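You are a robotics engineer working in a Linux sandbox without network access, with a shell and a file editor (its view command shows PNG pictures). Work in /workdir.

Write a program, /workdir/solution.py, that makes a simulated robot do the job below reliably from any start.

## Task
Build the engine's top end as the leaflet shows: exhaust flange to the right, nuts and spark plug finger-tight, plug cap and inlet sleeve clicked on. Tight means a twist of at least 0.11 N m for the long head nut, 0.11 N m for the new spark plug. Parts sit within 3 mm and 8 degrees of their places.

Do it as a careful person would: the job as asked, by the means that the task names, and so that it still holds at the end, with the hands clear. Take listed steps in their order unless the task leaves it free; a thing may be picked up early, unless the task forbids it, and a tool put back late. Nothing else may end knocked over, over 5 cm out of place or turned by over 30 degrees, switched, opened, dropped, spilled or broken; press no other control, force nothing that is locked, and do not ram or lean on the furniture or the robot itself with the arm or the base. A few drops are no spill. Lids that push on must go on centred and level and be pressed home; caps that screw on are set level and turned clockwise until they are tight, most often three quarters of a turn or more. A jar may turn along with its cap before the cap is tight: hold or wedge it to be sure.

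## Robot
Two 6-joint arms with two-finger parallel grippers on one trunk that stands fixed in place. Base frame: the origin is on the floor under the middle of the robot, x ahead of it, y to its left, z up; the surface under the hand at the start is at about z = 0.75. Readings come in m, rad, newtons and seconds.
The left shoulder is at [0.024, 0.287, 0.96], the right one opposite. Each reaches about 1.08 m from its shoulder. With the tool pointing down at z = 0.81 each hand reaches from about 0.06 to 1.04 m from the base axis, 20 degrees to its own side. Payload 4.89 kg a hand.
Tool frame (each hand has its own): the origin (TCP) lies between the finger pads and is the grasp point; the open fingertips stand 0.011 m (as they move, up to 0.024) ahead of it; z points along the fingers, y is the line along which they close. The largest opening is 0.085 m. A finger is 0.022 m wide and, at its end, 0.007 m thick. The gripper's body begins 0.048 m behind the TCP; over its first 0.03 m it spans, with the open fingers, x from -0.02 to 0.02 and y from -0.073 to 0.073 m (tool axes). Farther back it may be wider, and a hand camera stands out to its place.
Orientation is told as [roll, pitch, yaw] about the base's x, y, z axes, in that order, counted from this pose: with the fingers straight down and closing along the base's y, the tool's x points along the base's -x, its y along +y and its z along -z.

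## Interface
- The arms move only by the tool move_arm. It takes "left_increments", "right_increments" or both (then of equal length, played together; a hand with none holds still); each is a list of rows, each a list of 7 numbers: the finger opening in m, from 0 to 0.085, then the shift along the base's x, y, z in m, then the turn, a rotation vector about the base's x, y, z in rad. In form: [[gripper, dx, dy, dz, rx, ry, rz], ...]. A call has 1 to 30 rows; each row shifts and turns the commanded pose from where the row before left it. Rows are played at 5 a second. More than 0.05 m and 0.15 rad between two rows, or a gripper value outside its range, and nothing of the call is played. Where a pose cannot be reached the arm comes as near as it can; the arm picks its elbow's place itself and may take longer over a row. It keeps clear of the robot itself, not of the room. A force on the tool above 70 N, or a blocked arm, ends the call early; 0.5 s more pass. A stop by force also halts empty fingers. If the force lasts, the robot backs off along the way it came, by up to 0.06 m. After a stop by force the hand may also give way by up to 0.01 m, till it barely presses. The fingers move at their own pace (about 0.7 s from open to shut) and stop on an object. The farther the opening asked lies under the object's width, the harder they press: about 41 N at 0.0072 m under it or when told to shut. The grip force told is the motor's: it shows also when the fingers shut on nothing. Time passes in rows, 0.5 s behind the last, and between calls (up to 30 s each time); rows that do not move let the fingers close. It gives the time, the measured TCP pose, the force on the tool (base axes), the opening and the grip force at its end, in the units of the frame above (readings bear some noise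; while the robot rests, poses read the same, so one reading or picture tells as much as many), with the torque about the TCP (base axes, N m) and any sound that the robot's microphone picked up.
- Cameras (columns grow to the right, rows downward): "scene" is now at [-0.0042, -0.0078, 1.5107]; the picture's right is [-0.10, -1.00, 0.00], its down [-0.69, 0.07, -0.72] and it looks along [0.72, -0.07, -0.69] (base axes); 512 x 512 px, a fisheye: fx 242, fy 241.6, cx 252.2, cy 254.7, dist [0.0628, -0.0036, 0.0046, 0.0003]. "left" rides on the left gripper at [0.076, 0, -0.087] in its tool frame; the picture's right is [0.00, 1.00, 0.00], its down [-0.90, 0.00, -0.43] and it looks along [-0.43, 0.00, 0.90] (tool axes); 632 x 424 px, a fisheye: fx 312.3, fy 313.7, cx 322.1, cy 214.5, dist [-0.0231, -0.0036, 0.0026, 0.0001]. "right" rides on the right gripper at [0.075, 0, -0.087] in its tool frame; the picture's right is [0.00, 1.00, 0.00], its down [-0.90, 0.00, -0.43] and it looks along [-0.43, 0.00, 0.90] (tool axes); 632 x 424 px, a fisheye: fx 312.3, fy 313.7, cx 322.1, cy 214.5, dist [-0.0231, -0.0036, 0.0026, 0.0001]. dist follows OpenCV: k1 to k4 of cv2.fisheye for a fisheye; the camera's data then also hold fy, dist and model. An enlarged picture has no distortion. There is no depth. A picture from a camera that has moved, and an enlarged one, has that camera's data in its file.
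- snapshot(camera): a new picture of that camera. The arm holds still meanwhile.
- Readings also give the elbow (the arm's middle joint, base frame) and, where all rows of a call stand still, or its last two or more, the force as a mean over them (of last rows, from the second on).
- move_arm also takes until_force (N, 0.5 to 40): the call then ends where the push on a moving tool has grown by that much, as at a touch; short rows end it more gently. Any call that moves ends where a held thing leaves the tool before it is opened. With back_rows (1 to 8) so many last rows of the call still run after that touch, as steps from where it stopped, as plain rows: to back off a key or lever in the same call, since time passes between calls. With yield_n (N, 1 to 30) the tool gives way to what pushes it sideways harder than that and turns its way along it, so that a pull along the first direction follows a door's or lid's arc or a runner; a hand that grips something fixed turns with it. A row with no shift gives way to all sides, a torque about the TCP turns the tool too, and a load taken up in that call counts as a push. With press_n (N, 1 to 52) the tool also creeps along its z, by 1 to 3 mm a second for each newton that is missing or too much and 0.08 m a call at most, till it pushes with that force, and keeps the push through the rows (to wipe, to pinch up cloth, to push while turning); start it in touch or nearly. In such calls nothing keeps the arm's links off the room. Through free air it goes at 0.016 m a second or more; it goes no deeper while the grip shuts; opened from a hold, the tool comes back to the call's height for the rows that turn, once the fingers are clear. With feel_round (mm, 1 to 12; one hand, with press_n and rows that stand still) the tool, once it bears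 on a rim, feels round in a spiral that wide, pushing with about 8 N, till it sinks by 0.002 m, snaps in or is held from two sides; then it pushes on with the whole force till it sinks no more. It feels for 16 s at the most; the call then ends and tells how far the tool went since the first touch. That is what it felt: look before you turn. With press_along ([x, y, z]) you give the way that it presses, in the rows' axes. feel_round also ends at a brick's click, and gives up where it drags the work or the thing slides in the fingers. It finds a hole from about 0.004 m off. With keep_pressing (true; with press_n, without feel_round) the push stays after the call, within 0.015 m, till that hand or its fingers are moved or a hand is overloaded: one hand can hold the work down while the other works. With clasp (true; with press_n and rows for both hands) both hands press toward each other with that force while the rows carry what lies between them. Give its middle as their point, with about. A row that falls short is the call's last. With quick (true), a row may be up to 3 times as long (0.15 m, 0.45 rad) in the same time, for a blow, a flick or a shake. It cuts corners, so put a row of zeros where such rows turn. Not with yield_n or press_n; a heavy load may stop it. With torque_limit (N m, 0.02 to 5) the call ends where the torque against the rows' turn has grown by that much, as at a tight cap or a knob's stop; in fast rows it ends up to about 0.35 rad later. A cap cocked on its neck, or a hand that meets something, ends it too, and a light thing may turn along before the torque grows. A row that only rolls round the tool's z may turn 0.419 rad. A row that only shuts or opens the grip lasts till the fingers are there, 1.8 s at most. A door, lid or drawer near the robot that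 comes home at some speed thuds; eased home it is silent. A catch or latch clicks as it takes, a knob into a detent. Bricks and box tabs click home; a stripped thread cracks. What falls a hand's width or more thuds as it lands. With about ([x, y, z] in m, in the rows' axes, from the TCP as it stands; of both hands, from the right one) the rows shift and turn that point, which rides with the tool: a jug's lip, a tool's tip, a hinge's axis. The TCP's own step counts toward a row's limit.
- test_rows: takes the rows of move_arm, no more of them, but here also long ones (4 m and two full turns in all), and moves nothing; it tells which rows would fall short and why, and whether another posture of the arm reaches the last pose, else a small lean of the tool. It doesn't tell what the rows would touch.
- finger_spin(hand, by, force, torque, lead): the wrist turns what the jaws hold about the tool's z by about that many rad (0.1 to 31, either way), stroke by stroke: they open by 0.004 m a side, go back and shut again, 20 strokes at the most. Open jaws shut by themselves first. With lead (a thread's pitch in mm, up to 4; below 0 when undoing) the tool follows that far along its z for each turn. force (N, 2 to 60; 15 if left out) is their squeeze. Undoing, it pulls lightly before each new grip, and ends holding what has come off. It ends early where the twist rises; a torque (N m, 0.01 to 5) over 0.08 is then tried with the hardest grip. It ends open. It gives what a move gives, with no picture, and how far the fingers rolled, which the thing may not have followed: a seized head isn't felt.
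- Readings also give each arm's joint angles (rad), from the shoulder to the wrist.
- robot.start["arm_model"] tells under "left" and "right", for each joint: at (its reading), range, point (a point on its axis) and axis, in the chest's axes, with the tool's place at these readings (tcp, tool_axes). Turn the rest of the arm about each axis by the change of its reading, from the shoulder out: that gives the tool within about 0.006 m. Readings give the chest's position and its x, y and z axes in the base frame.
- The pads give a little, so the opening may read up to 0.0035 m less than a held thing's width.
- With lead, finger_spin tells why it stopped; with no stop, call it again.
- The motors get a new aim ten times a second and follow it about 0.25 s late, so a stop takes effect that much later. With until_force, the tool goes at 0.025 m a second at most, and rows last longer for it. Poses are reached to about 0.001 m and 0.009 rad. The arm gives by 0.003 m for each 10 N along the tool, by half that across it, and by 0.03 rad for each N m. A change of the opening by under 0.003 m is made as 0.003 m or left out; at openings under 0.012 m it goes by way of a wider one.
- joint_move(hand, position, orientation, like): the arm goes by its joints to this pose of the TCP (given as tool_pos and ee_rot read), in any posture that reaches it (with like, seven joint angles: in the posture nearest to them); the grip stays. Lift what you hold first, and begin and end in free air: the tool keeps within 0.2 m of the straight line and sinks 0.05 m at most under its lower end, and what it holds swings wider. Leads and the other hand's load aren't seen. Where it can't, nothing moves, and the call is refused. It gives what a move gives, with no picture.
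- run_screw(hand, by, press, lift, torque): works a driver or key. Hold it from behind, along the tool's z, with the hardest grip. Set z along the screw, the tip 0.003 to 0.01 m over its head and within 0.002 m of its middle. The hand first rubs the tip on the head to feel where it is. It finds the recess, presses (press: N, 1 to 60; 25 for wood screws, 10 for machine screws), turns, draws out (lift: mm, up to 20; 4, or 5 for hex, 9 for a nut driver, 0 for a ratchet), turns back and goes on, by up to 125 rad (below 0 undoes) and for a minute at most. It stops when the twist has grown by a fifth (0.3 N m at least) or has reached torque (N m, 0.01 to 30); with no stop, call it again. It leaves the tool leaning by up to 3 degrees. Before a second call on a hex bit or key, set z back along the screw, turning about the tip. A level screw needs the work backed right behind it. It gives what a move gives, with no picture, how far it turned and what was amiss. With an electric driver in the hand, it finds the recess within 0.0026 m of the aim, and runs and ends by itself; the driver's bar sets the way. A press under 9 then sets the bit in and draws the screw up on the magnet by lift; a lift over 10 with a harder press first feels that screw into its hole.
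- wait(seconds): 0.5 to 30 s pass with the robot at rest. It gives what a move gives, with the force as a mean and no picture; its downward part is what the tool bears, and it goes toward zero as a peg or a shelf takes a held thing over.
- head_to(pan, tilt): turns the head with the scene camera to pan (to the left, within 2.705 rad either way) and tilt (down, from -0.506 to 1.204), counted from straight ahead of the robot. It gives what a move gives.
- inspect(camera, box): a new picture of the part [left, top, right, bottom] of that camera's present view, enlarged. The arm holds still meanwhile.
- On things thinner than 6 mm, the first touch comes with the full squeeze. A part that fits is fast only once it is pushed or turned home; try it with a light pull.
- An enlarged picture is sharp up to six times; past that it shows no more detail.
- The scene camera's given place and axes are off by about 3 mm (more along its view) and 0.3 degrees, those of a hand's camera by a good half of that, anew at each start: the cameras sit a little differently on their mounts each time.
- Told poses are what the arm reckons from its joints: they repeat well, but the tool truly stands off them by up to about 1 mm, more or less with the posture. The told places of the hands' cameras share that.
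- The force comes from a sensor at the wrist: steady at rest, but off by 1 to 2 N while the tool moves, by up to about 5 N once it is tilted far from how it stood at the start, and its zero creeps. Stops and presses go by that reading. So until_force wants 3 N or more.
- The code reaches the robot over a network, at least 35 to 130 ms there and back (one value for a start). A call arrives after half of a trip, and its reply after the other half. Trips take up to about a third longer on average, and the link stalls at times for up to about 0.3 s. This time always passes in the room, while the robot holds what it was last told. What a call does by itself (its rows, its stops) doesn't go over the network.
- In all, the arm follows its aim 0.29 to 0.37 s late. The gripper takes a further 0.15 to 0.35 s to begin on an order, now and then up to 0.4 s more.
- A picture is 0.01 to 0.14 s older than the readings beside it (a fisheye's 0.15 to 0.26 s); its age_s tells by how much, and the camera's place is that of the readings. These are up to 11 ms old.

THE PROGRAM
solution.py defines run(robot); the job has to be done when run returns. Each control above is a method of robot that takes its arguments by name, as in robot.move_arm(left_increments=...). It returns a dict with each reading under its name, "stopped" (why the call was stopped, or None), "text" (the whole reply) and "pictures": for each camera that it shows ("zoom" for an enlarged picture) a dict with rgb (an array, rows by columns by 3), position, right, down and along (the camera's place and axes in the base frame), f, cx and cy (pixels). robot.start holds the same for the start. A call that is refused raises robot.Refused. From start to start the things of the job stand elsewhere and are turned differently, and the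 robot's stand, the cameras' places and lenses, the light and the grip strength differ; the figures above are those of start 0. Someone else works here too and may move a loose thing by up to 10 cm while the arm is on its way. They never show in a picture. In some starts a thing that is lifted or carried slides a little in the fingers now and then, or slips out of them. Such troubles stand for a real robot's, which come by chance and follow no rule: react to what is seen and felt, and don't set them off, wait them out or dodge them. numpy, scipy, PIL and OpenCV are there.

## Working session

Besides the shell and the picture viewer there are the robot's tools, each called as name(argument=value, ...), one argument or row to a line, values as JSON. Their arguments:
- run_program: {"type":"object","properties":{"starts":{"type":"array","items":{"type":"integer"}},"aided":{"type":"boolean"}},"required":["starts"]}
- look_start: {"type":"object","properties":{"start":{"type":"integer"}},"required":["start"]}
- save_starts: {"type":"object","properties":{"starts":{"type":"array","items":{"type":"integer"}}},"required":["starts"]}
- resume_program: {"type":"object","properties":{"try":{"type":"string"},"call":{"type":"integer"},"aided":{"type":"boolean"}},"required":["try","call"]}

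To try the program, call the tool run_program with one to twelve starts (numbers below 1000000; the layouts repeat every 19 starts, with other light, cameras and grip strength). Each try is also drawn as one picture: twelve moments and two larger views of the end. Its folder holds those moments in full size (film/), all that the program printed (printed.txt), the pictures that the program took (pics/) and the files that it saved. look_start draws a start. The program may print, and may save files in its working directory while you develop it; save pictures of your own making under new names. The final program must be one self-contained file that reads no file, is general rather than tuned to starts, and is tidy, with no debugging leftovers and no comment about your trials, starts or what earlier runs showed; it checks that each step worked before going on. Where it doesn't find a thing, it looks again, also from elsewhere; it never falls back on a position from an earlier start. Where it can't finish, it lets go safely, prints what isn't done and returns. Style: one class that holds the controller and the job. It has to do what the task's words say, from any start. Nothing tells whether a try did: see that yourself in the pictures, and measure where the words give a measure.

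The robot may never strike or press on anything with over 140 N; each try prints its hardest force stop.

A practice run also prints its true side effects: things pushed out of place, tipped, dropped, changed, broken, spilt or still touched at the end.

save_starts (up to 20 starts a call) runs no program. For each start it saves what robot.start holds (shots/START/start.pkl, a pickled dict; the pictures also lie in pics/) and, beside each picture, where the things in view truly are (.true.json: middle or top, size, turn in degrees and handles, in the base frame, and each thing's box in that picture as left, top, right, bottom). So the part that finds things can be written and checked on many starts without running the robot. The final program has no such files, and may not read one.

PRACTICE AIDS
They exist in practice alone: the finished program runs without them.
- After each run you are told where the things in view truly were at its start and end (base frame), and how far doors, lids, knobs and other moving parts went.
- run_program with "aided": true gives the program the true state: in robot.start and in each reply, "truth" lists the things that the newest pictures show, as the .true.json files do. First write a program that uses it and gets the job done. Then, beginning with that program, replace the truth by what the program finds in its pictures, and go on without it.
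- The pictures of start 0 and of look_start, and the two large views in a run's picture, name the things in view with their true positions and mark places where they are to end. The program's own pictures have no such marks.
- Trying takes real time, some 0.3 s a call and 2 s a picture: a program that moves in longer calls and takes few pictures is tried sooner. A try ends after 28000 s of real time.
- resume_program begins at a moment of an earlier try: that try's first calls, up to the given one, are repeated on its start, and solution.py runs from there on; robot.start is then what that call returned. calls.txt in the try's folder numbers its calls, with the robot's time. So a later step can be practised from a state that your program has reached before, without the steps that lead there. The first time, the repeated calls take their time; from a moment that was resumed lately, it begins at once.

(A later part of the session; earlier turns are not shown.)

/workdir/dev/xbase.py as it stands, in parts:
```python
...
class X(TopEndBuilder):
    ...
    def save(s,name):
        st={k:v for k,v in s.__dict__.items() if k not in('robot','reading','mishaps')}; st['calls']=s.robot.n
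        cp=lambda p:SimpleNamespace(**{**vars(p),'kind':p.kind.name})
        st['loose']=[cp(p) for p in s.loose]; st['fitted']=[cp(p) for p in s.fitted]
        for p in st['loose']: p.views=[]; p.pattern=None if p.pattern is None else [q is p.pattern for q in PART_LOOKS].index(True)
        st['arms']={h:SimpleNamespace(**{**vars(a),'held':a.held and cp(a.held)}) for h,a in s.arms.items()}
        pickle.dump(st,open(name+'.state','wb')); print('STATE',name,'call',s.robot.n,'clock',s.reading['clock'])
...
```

View /tmp/m.png

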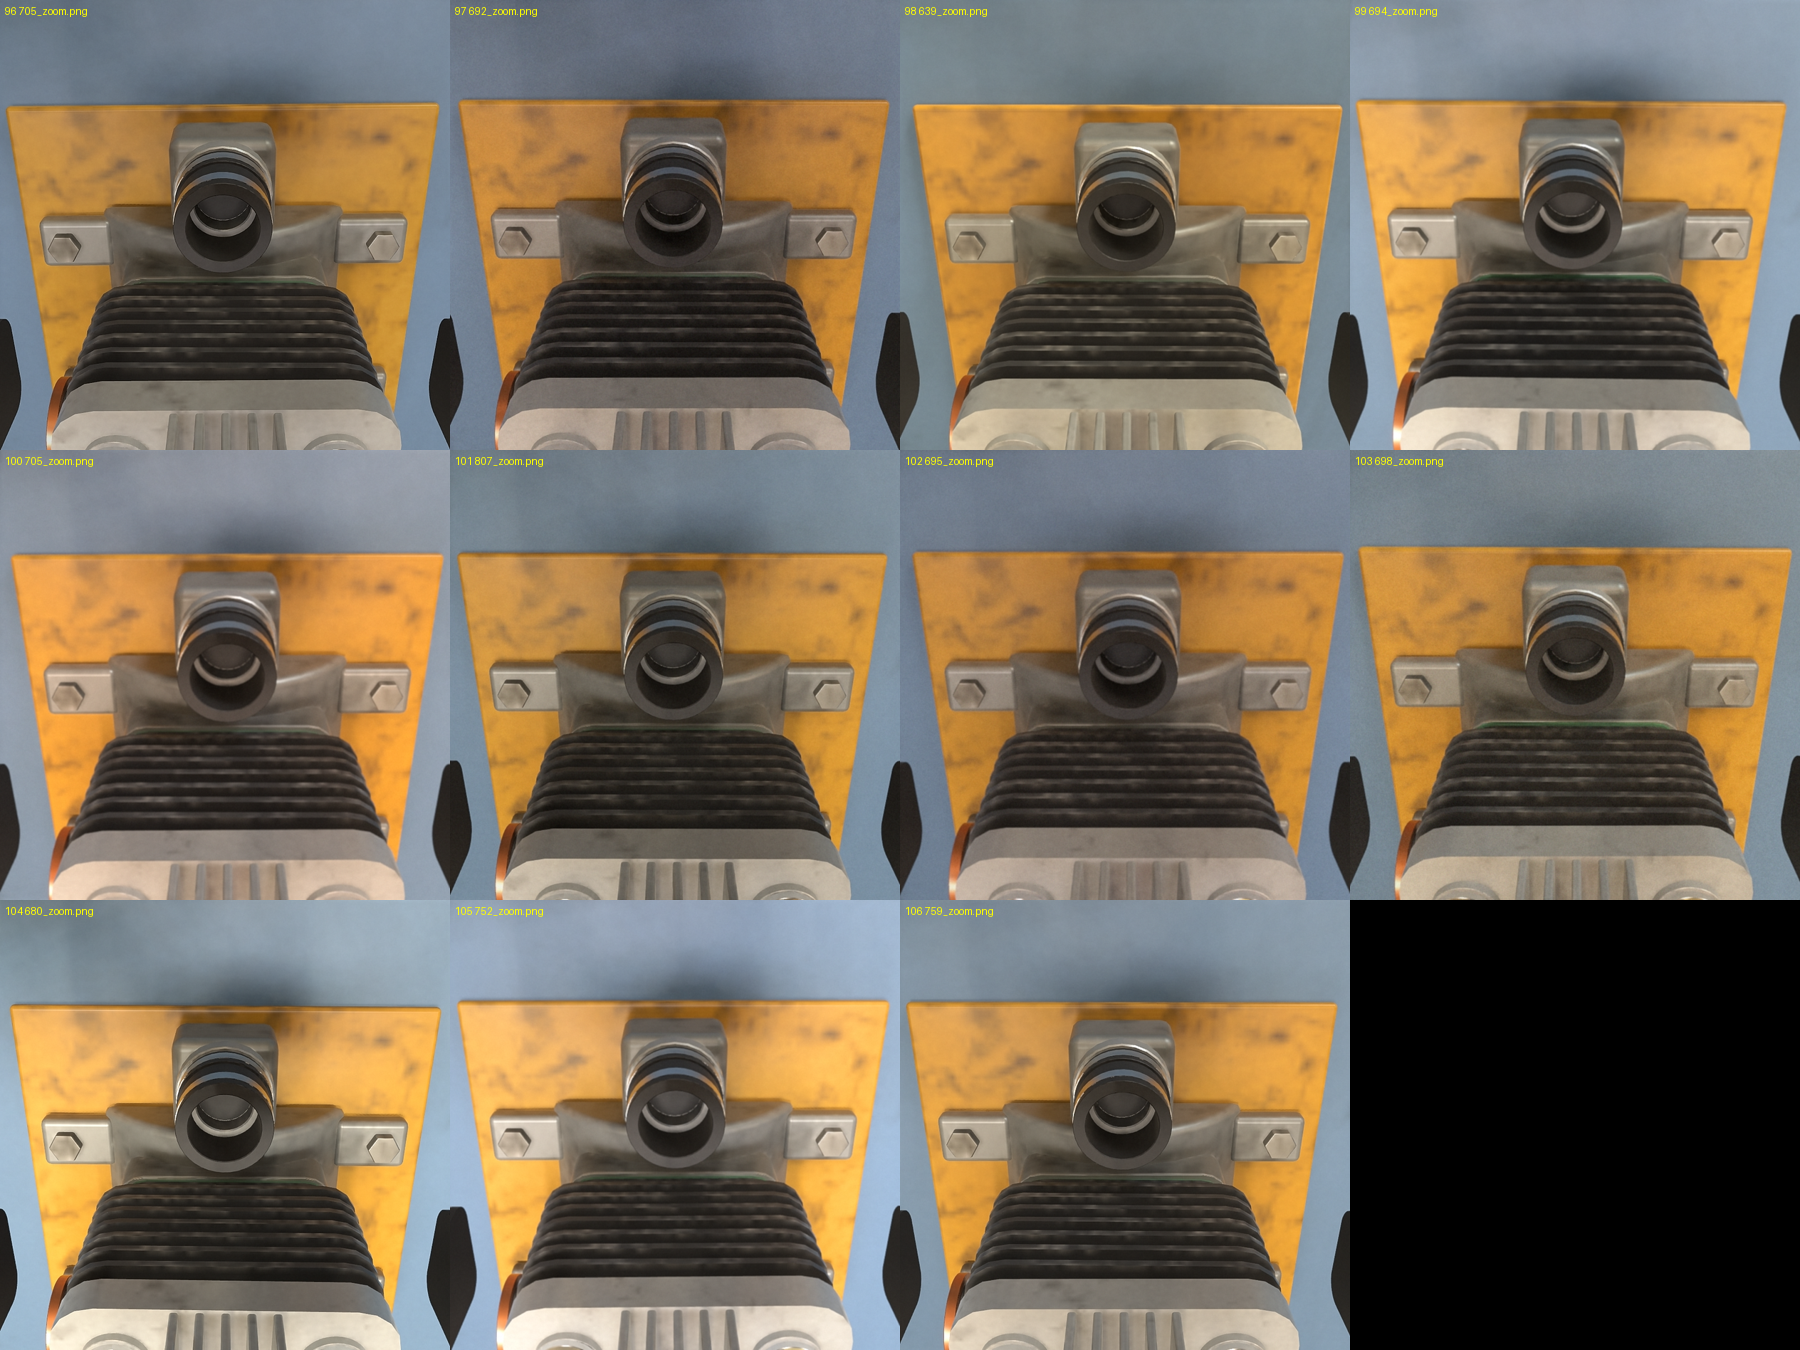

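```bash
cd /workdir; cat > dev/chk.py <<'E'
# chk.py RUN s0 s1 : last picture aimed at the cap (top rows) and the picture aimed at the foot gasket (for the dowels)
import sys,glob,json,numpy as np
from PIL import Image, ImageDraw
run=sys.argv[1]; S=list(map(int,sys.argv[2:]))
def load(s):
    fs=sorted(glob.glob(f'/workdir/runs/{run}_start{s}/pics/*_zoom.json'),key=lambda f:int(f.split('/')[-1].split('_')[0]))
    return [(f[:-4]+'png',json.load(open(f))) for f in fs]
def miss(j,p):
    d=np.array(p)-j['position']; return np.linalg.norm(np.cross(d,j['along'])),np.linalg.norm(d)
A=Image.new('RGB',(1800,450*((len(S)+3)//4))); B=A.copy()
for i,s in enumerate(S):
    P=load(s); j=P[-1][1]; p,a=np.array(j['position']),np.array(j['along']); e=p+a*(0.826-p[2])/a[2]+[0.082,0,0]
    e[:2]=np.round((e[:2]-[0.775,0.03])/0.05)*0.05+[0.775,0.03]
    for M,pt,pick in ((A,[*e[:2],0.964],-1),(B,[*e[:2],0.7995],0)):
        c=[(f,j) for f,j in P if miss(j,pt)[0]<0.008 and 0.19<miss(j,pt)[1]<0.3]
        if not c: print('none',s); continue
        f=c[pick][0]; im=Image.open(f).convert('RGB').resize((450,450)); ImageDraw.Draw(im).text((5,5),f'{s} {f.split("/")[-1]}',fill=(255,255,0))
        M.paste(im,((i%4)*450,(i//4)*450))
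A.save('/tmp/a.png'); B.save('/tmp/b.png')
E
python3 dev/chk.py 052 96 97 98 99 100 101 102 103 104 105 106
```

```text
none 102
none 105
```

View /tmp/a.png

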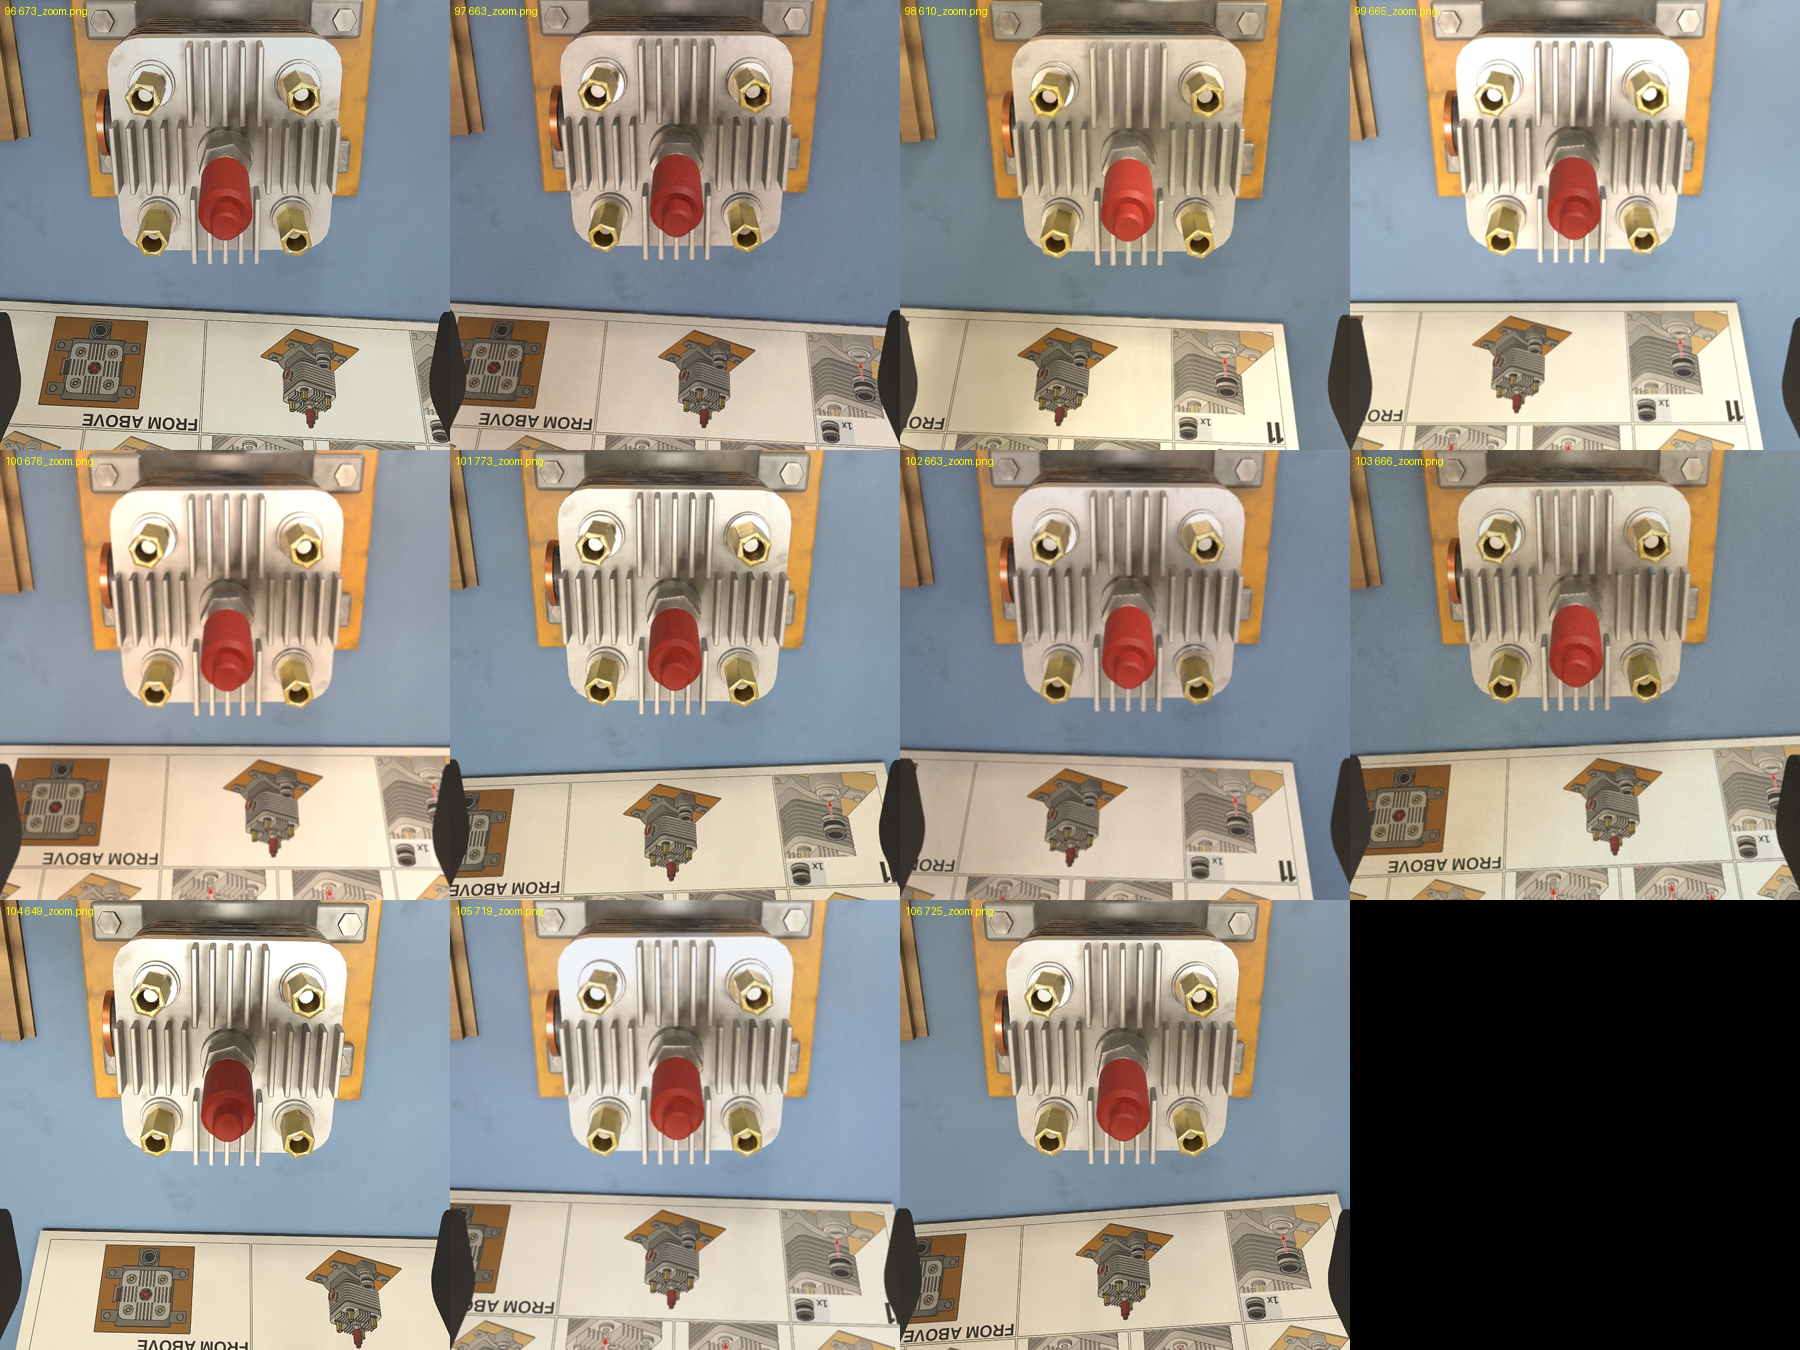

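View /tmp/b.png

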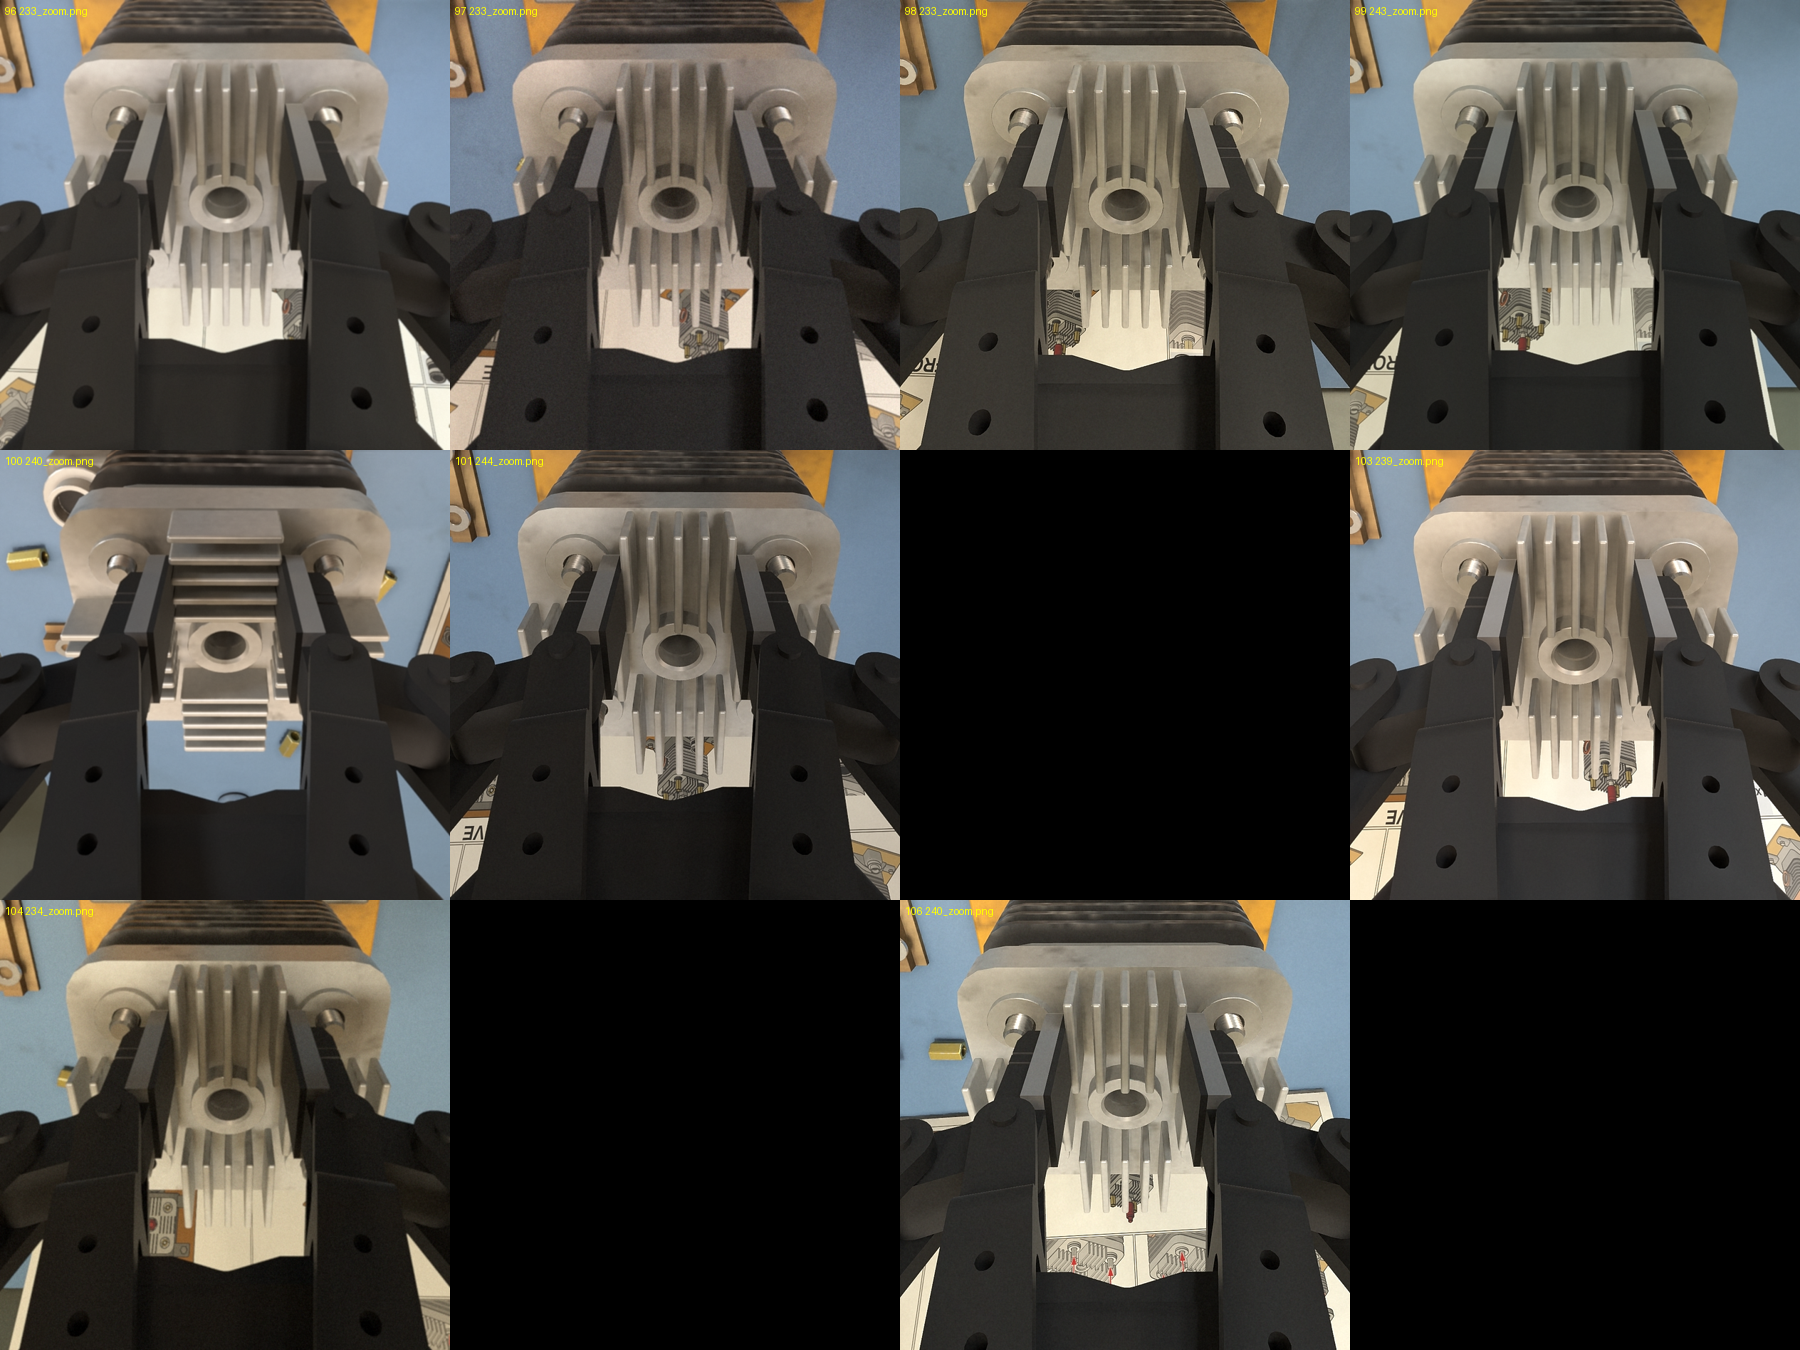

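```bash
cd /workdir; sed -i 's/(B,\[\*e\[:2\],0.7995\],0)/(B,[e[0]+.0325,e[1]-.0325,0.814],0)/; s/miss(j,pt)\[0\]<0.008 and 0.19<miss(j,pt)\[1\]<0.3/miss(j,pt)[0]<0.012 and 0.19<miss(j,pt)[1]<0.3 and (pick or 80<int(f.split("\/")[-1].split("_")[0])<165)/' dev/chk.py; python3 dev/chk.py 052 96 97 98 99 100 101 102 103 104 105 106
```

```text
(no output)
```

View /tmp/b.png

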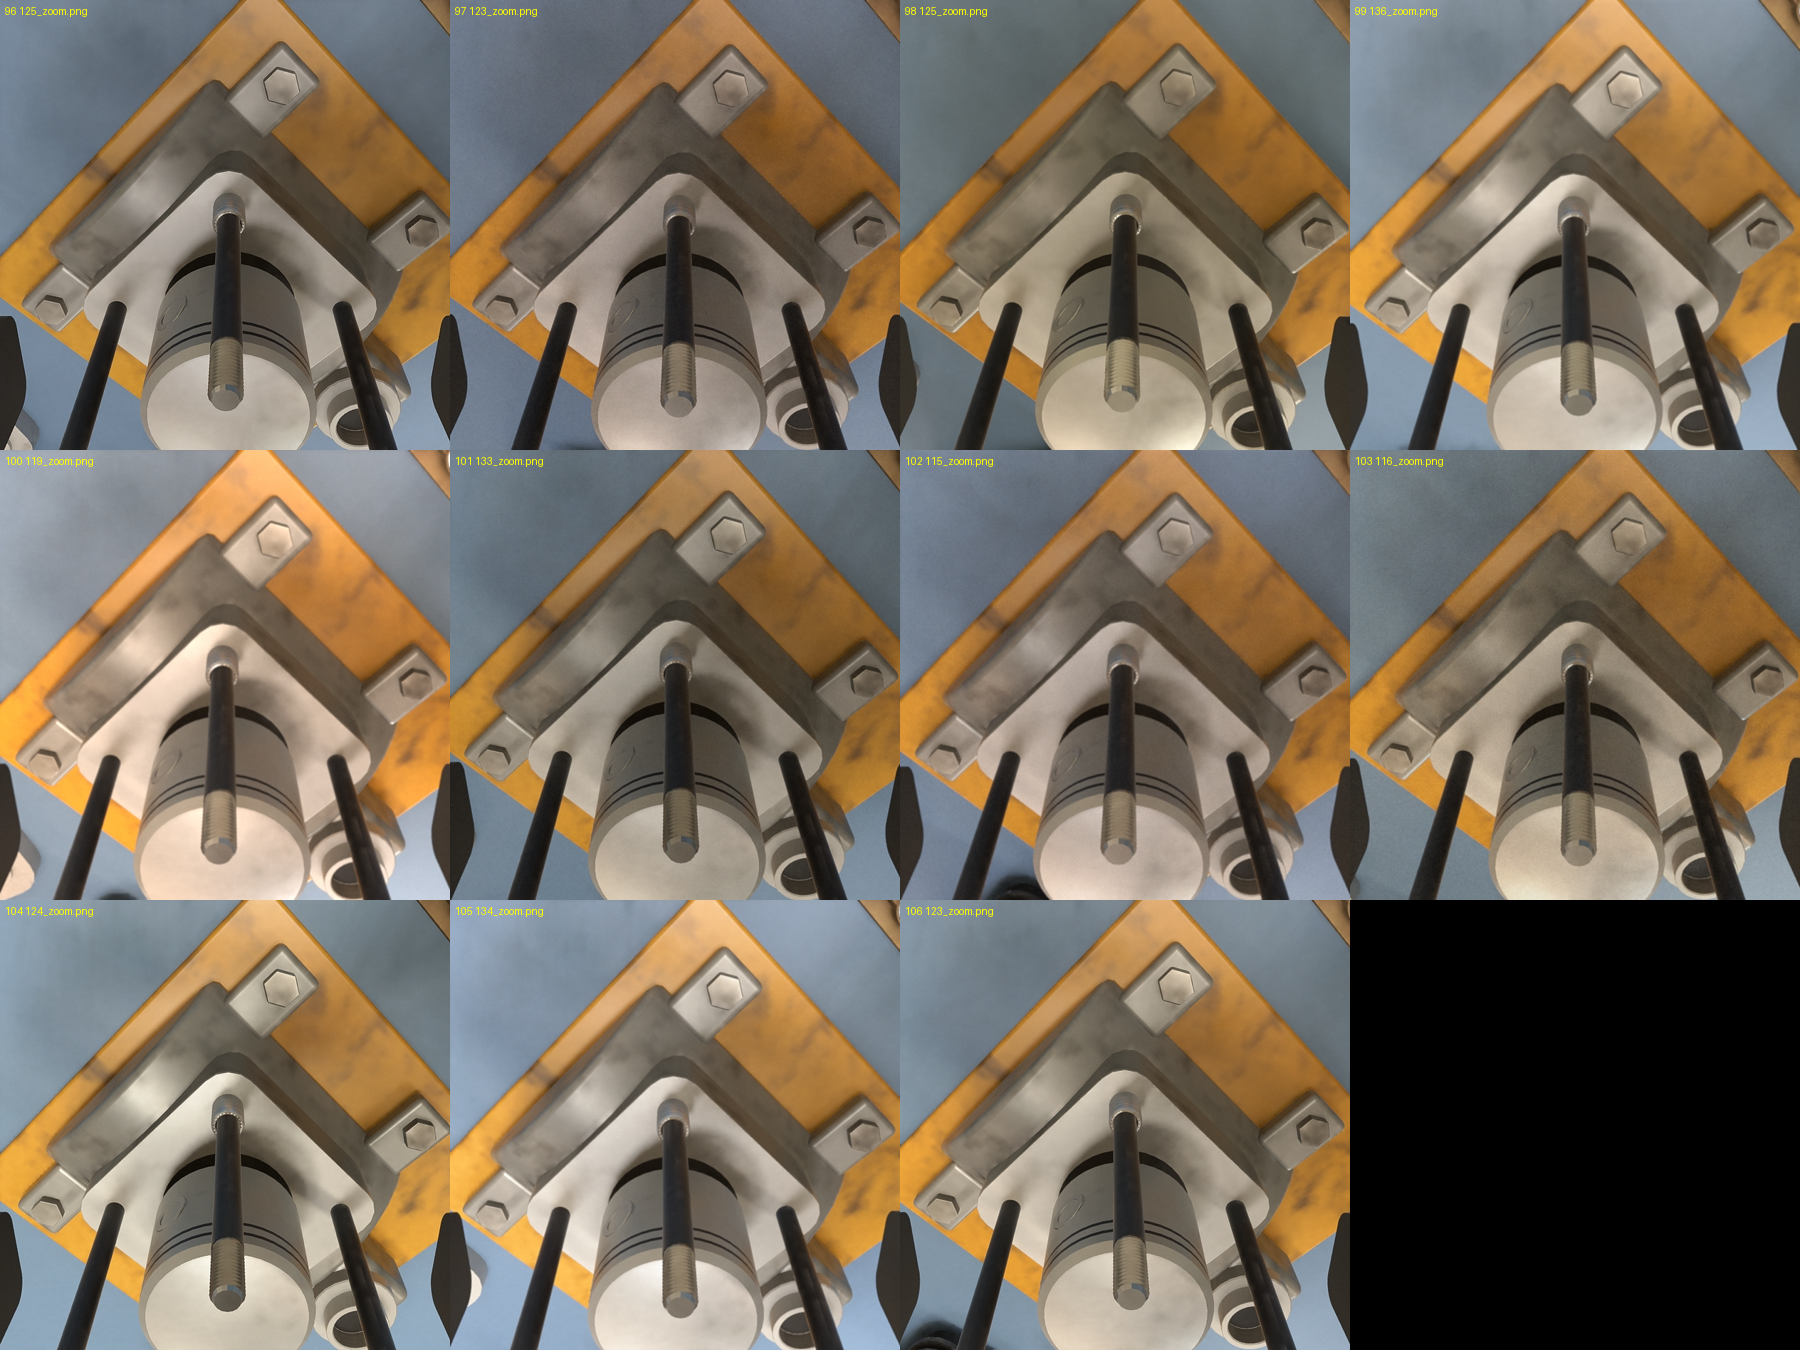

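```bash
cd /workdir; grep -h " spin:" runs/04[678]_start*/printed.txt | sed 's/.*gap [0-9.]*\/[0-9.]* //; s/stops so far[^|]*| *//' | sed -E 's/(by|about|after|rolled|went|in) -?[0-9.]+/\1 X/g' | cut -c1-260 | sort | uniq -c | sort -rn | head -12; echo; for s in $(seq 96 107); do echo -n "$s spins=$(grep -c finger_spin runs/052_start$s/calls.txt) drops=$(grep -c 'left the' runs/052_start$s/printed.txt) same=$(cmp -s solution.py runs/052_start$s/solution.py && echo y); "; done; echo; grep -nE "open\(|pickle|truth|TODO|debug|start [0-9]|trial" solution.py
```

```text
    130 fingers rolled: 15.708 | strokes: 6
     68 fingers rolled: 19.722 | strokes: 7
     55 fingers rolled: 19.548 | strokes: 7
     31 fingers rolled: 2.217 | strokes: 3 | stopped: the twist at the wrist rose to the torque asked for
     29 fingers rolled: 2.234 | strokes: 3 | stopped: the twist at the wrist rose to the torque asked for
     21 fingers rolled: 2.199 | strokes: 3 | stopped: the twist at the wrist rose to the torque asked for
     20 fingers rolled: 18.5 | strokes: 7
     18 fingers rolled: 2.251 | strokes: 3 | stopped: the twist at the wrist rose to the torque asked for
     16 fingers rolled: 2.269 | strokes: 3 | stopped: the twist at the wrist rose to the torque asked for
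      9 fingers rolled: 18.675 | strokes: 7
      3 fingers rolled: 2.286 | strokes: 3 | stopped: the twist at the wrist rose to the torque asked for
      3 fingers rolled: 15.882 | strokes: 6

96 spins=14 drops=0 same=y; 97 spins=14 drops=1 same=y; 98 spins=14 drops=0 same=y; 99 spins=14 drops=2 same=y; 100 spins=14 drops=1 same=y; 101 spins=14 drops=2 same=y; 102 spins=14 drops=0 same=y; 103 spins=14 drops=1 same=y; 104 spins=14 drops=0 same=y; 105 spins=14 drops=0 same=y; 106 spins=14 drops=2 same=y; 107 spins=0 drops=2 same=y; 
237:    def misses(trial):
239:                               for (view, edges), (target, normal, *_) in zip(scene(trial), targets)])
258:    trials = dice.normal(size=(3000, len(spread)))
261:        columns = np.clip(np.rint(trials @ slope[rows].T / step).astype(int) + 120, 0, 240)
262:        scores = table[np.arange(len(rows)), columns].mean(1) - 0.004 * (trials ** 2).sum(1)
263:        trials = np.repeat(trials[np.argsort(-scores)[:60]], 25, axis=0)
264:        trials += width * dice.normal(size=trials.shape)
265:    return trials[0] * spread
```

```bash
cd /workdir; grep -h " spin:" runs/04[678]_start*/printed.txt | grep -o "stopped: .*" | cut -c1-240 | sort | uniq -c | sort -rn; cmp solution.py backup/solution_052.py && echo final-intact
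```

```text
    150 stopped: the twist at the wrist rose to the torque asked for
      8 stopped: it turns too hard, or the strokes slip, at about 0.19 N m
      3 stopped: the grip shut on nothing
      3 stopped: it turns too hard, or the strokes slip, at about 0.18 N m
      2 stopped: it turns too hard, or the strokes slip, at about 0.17 N m
final-intact
```

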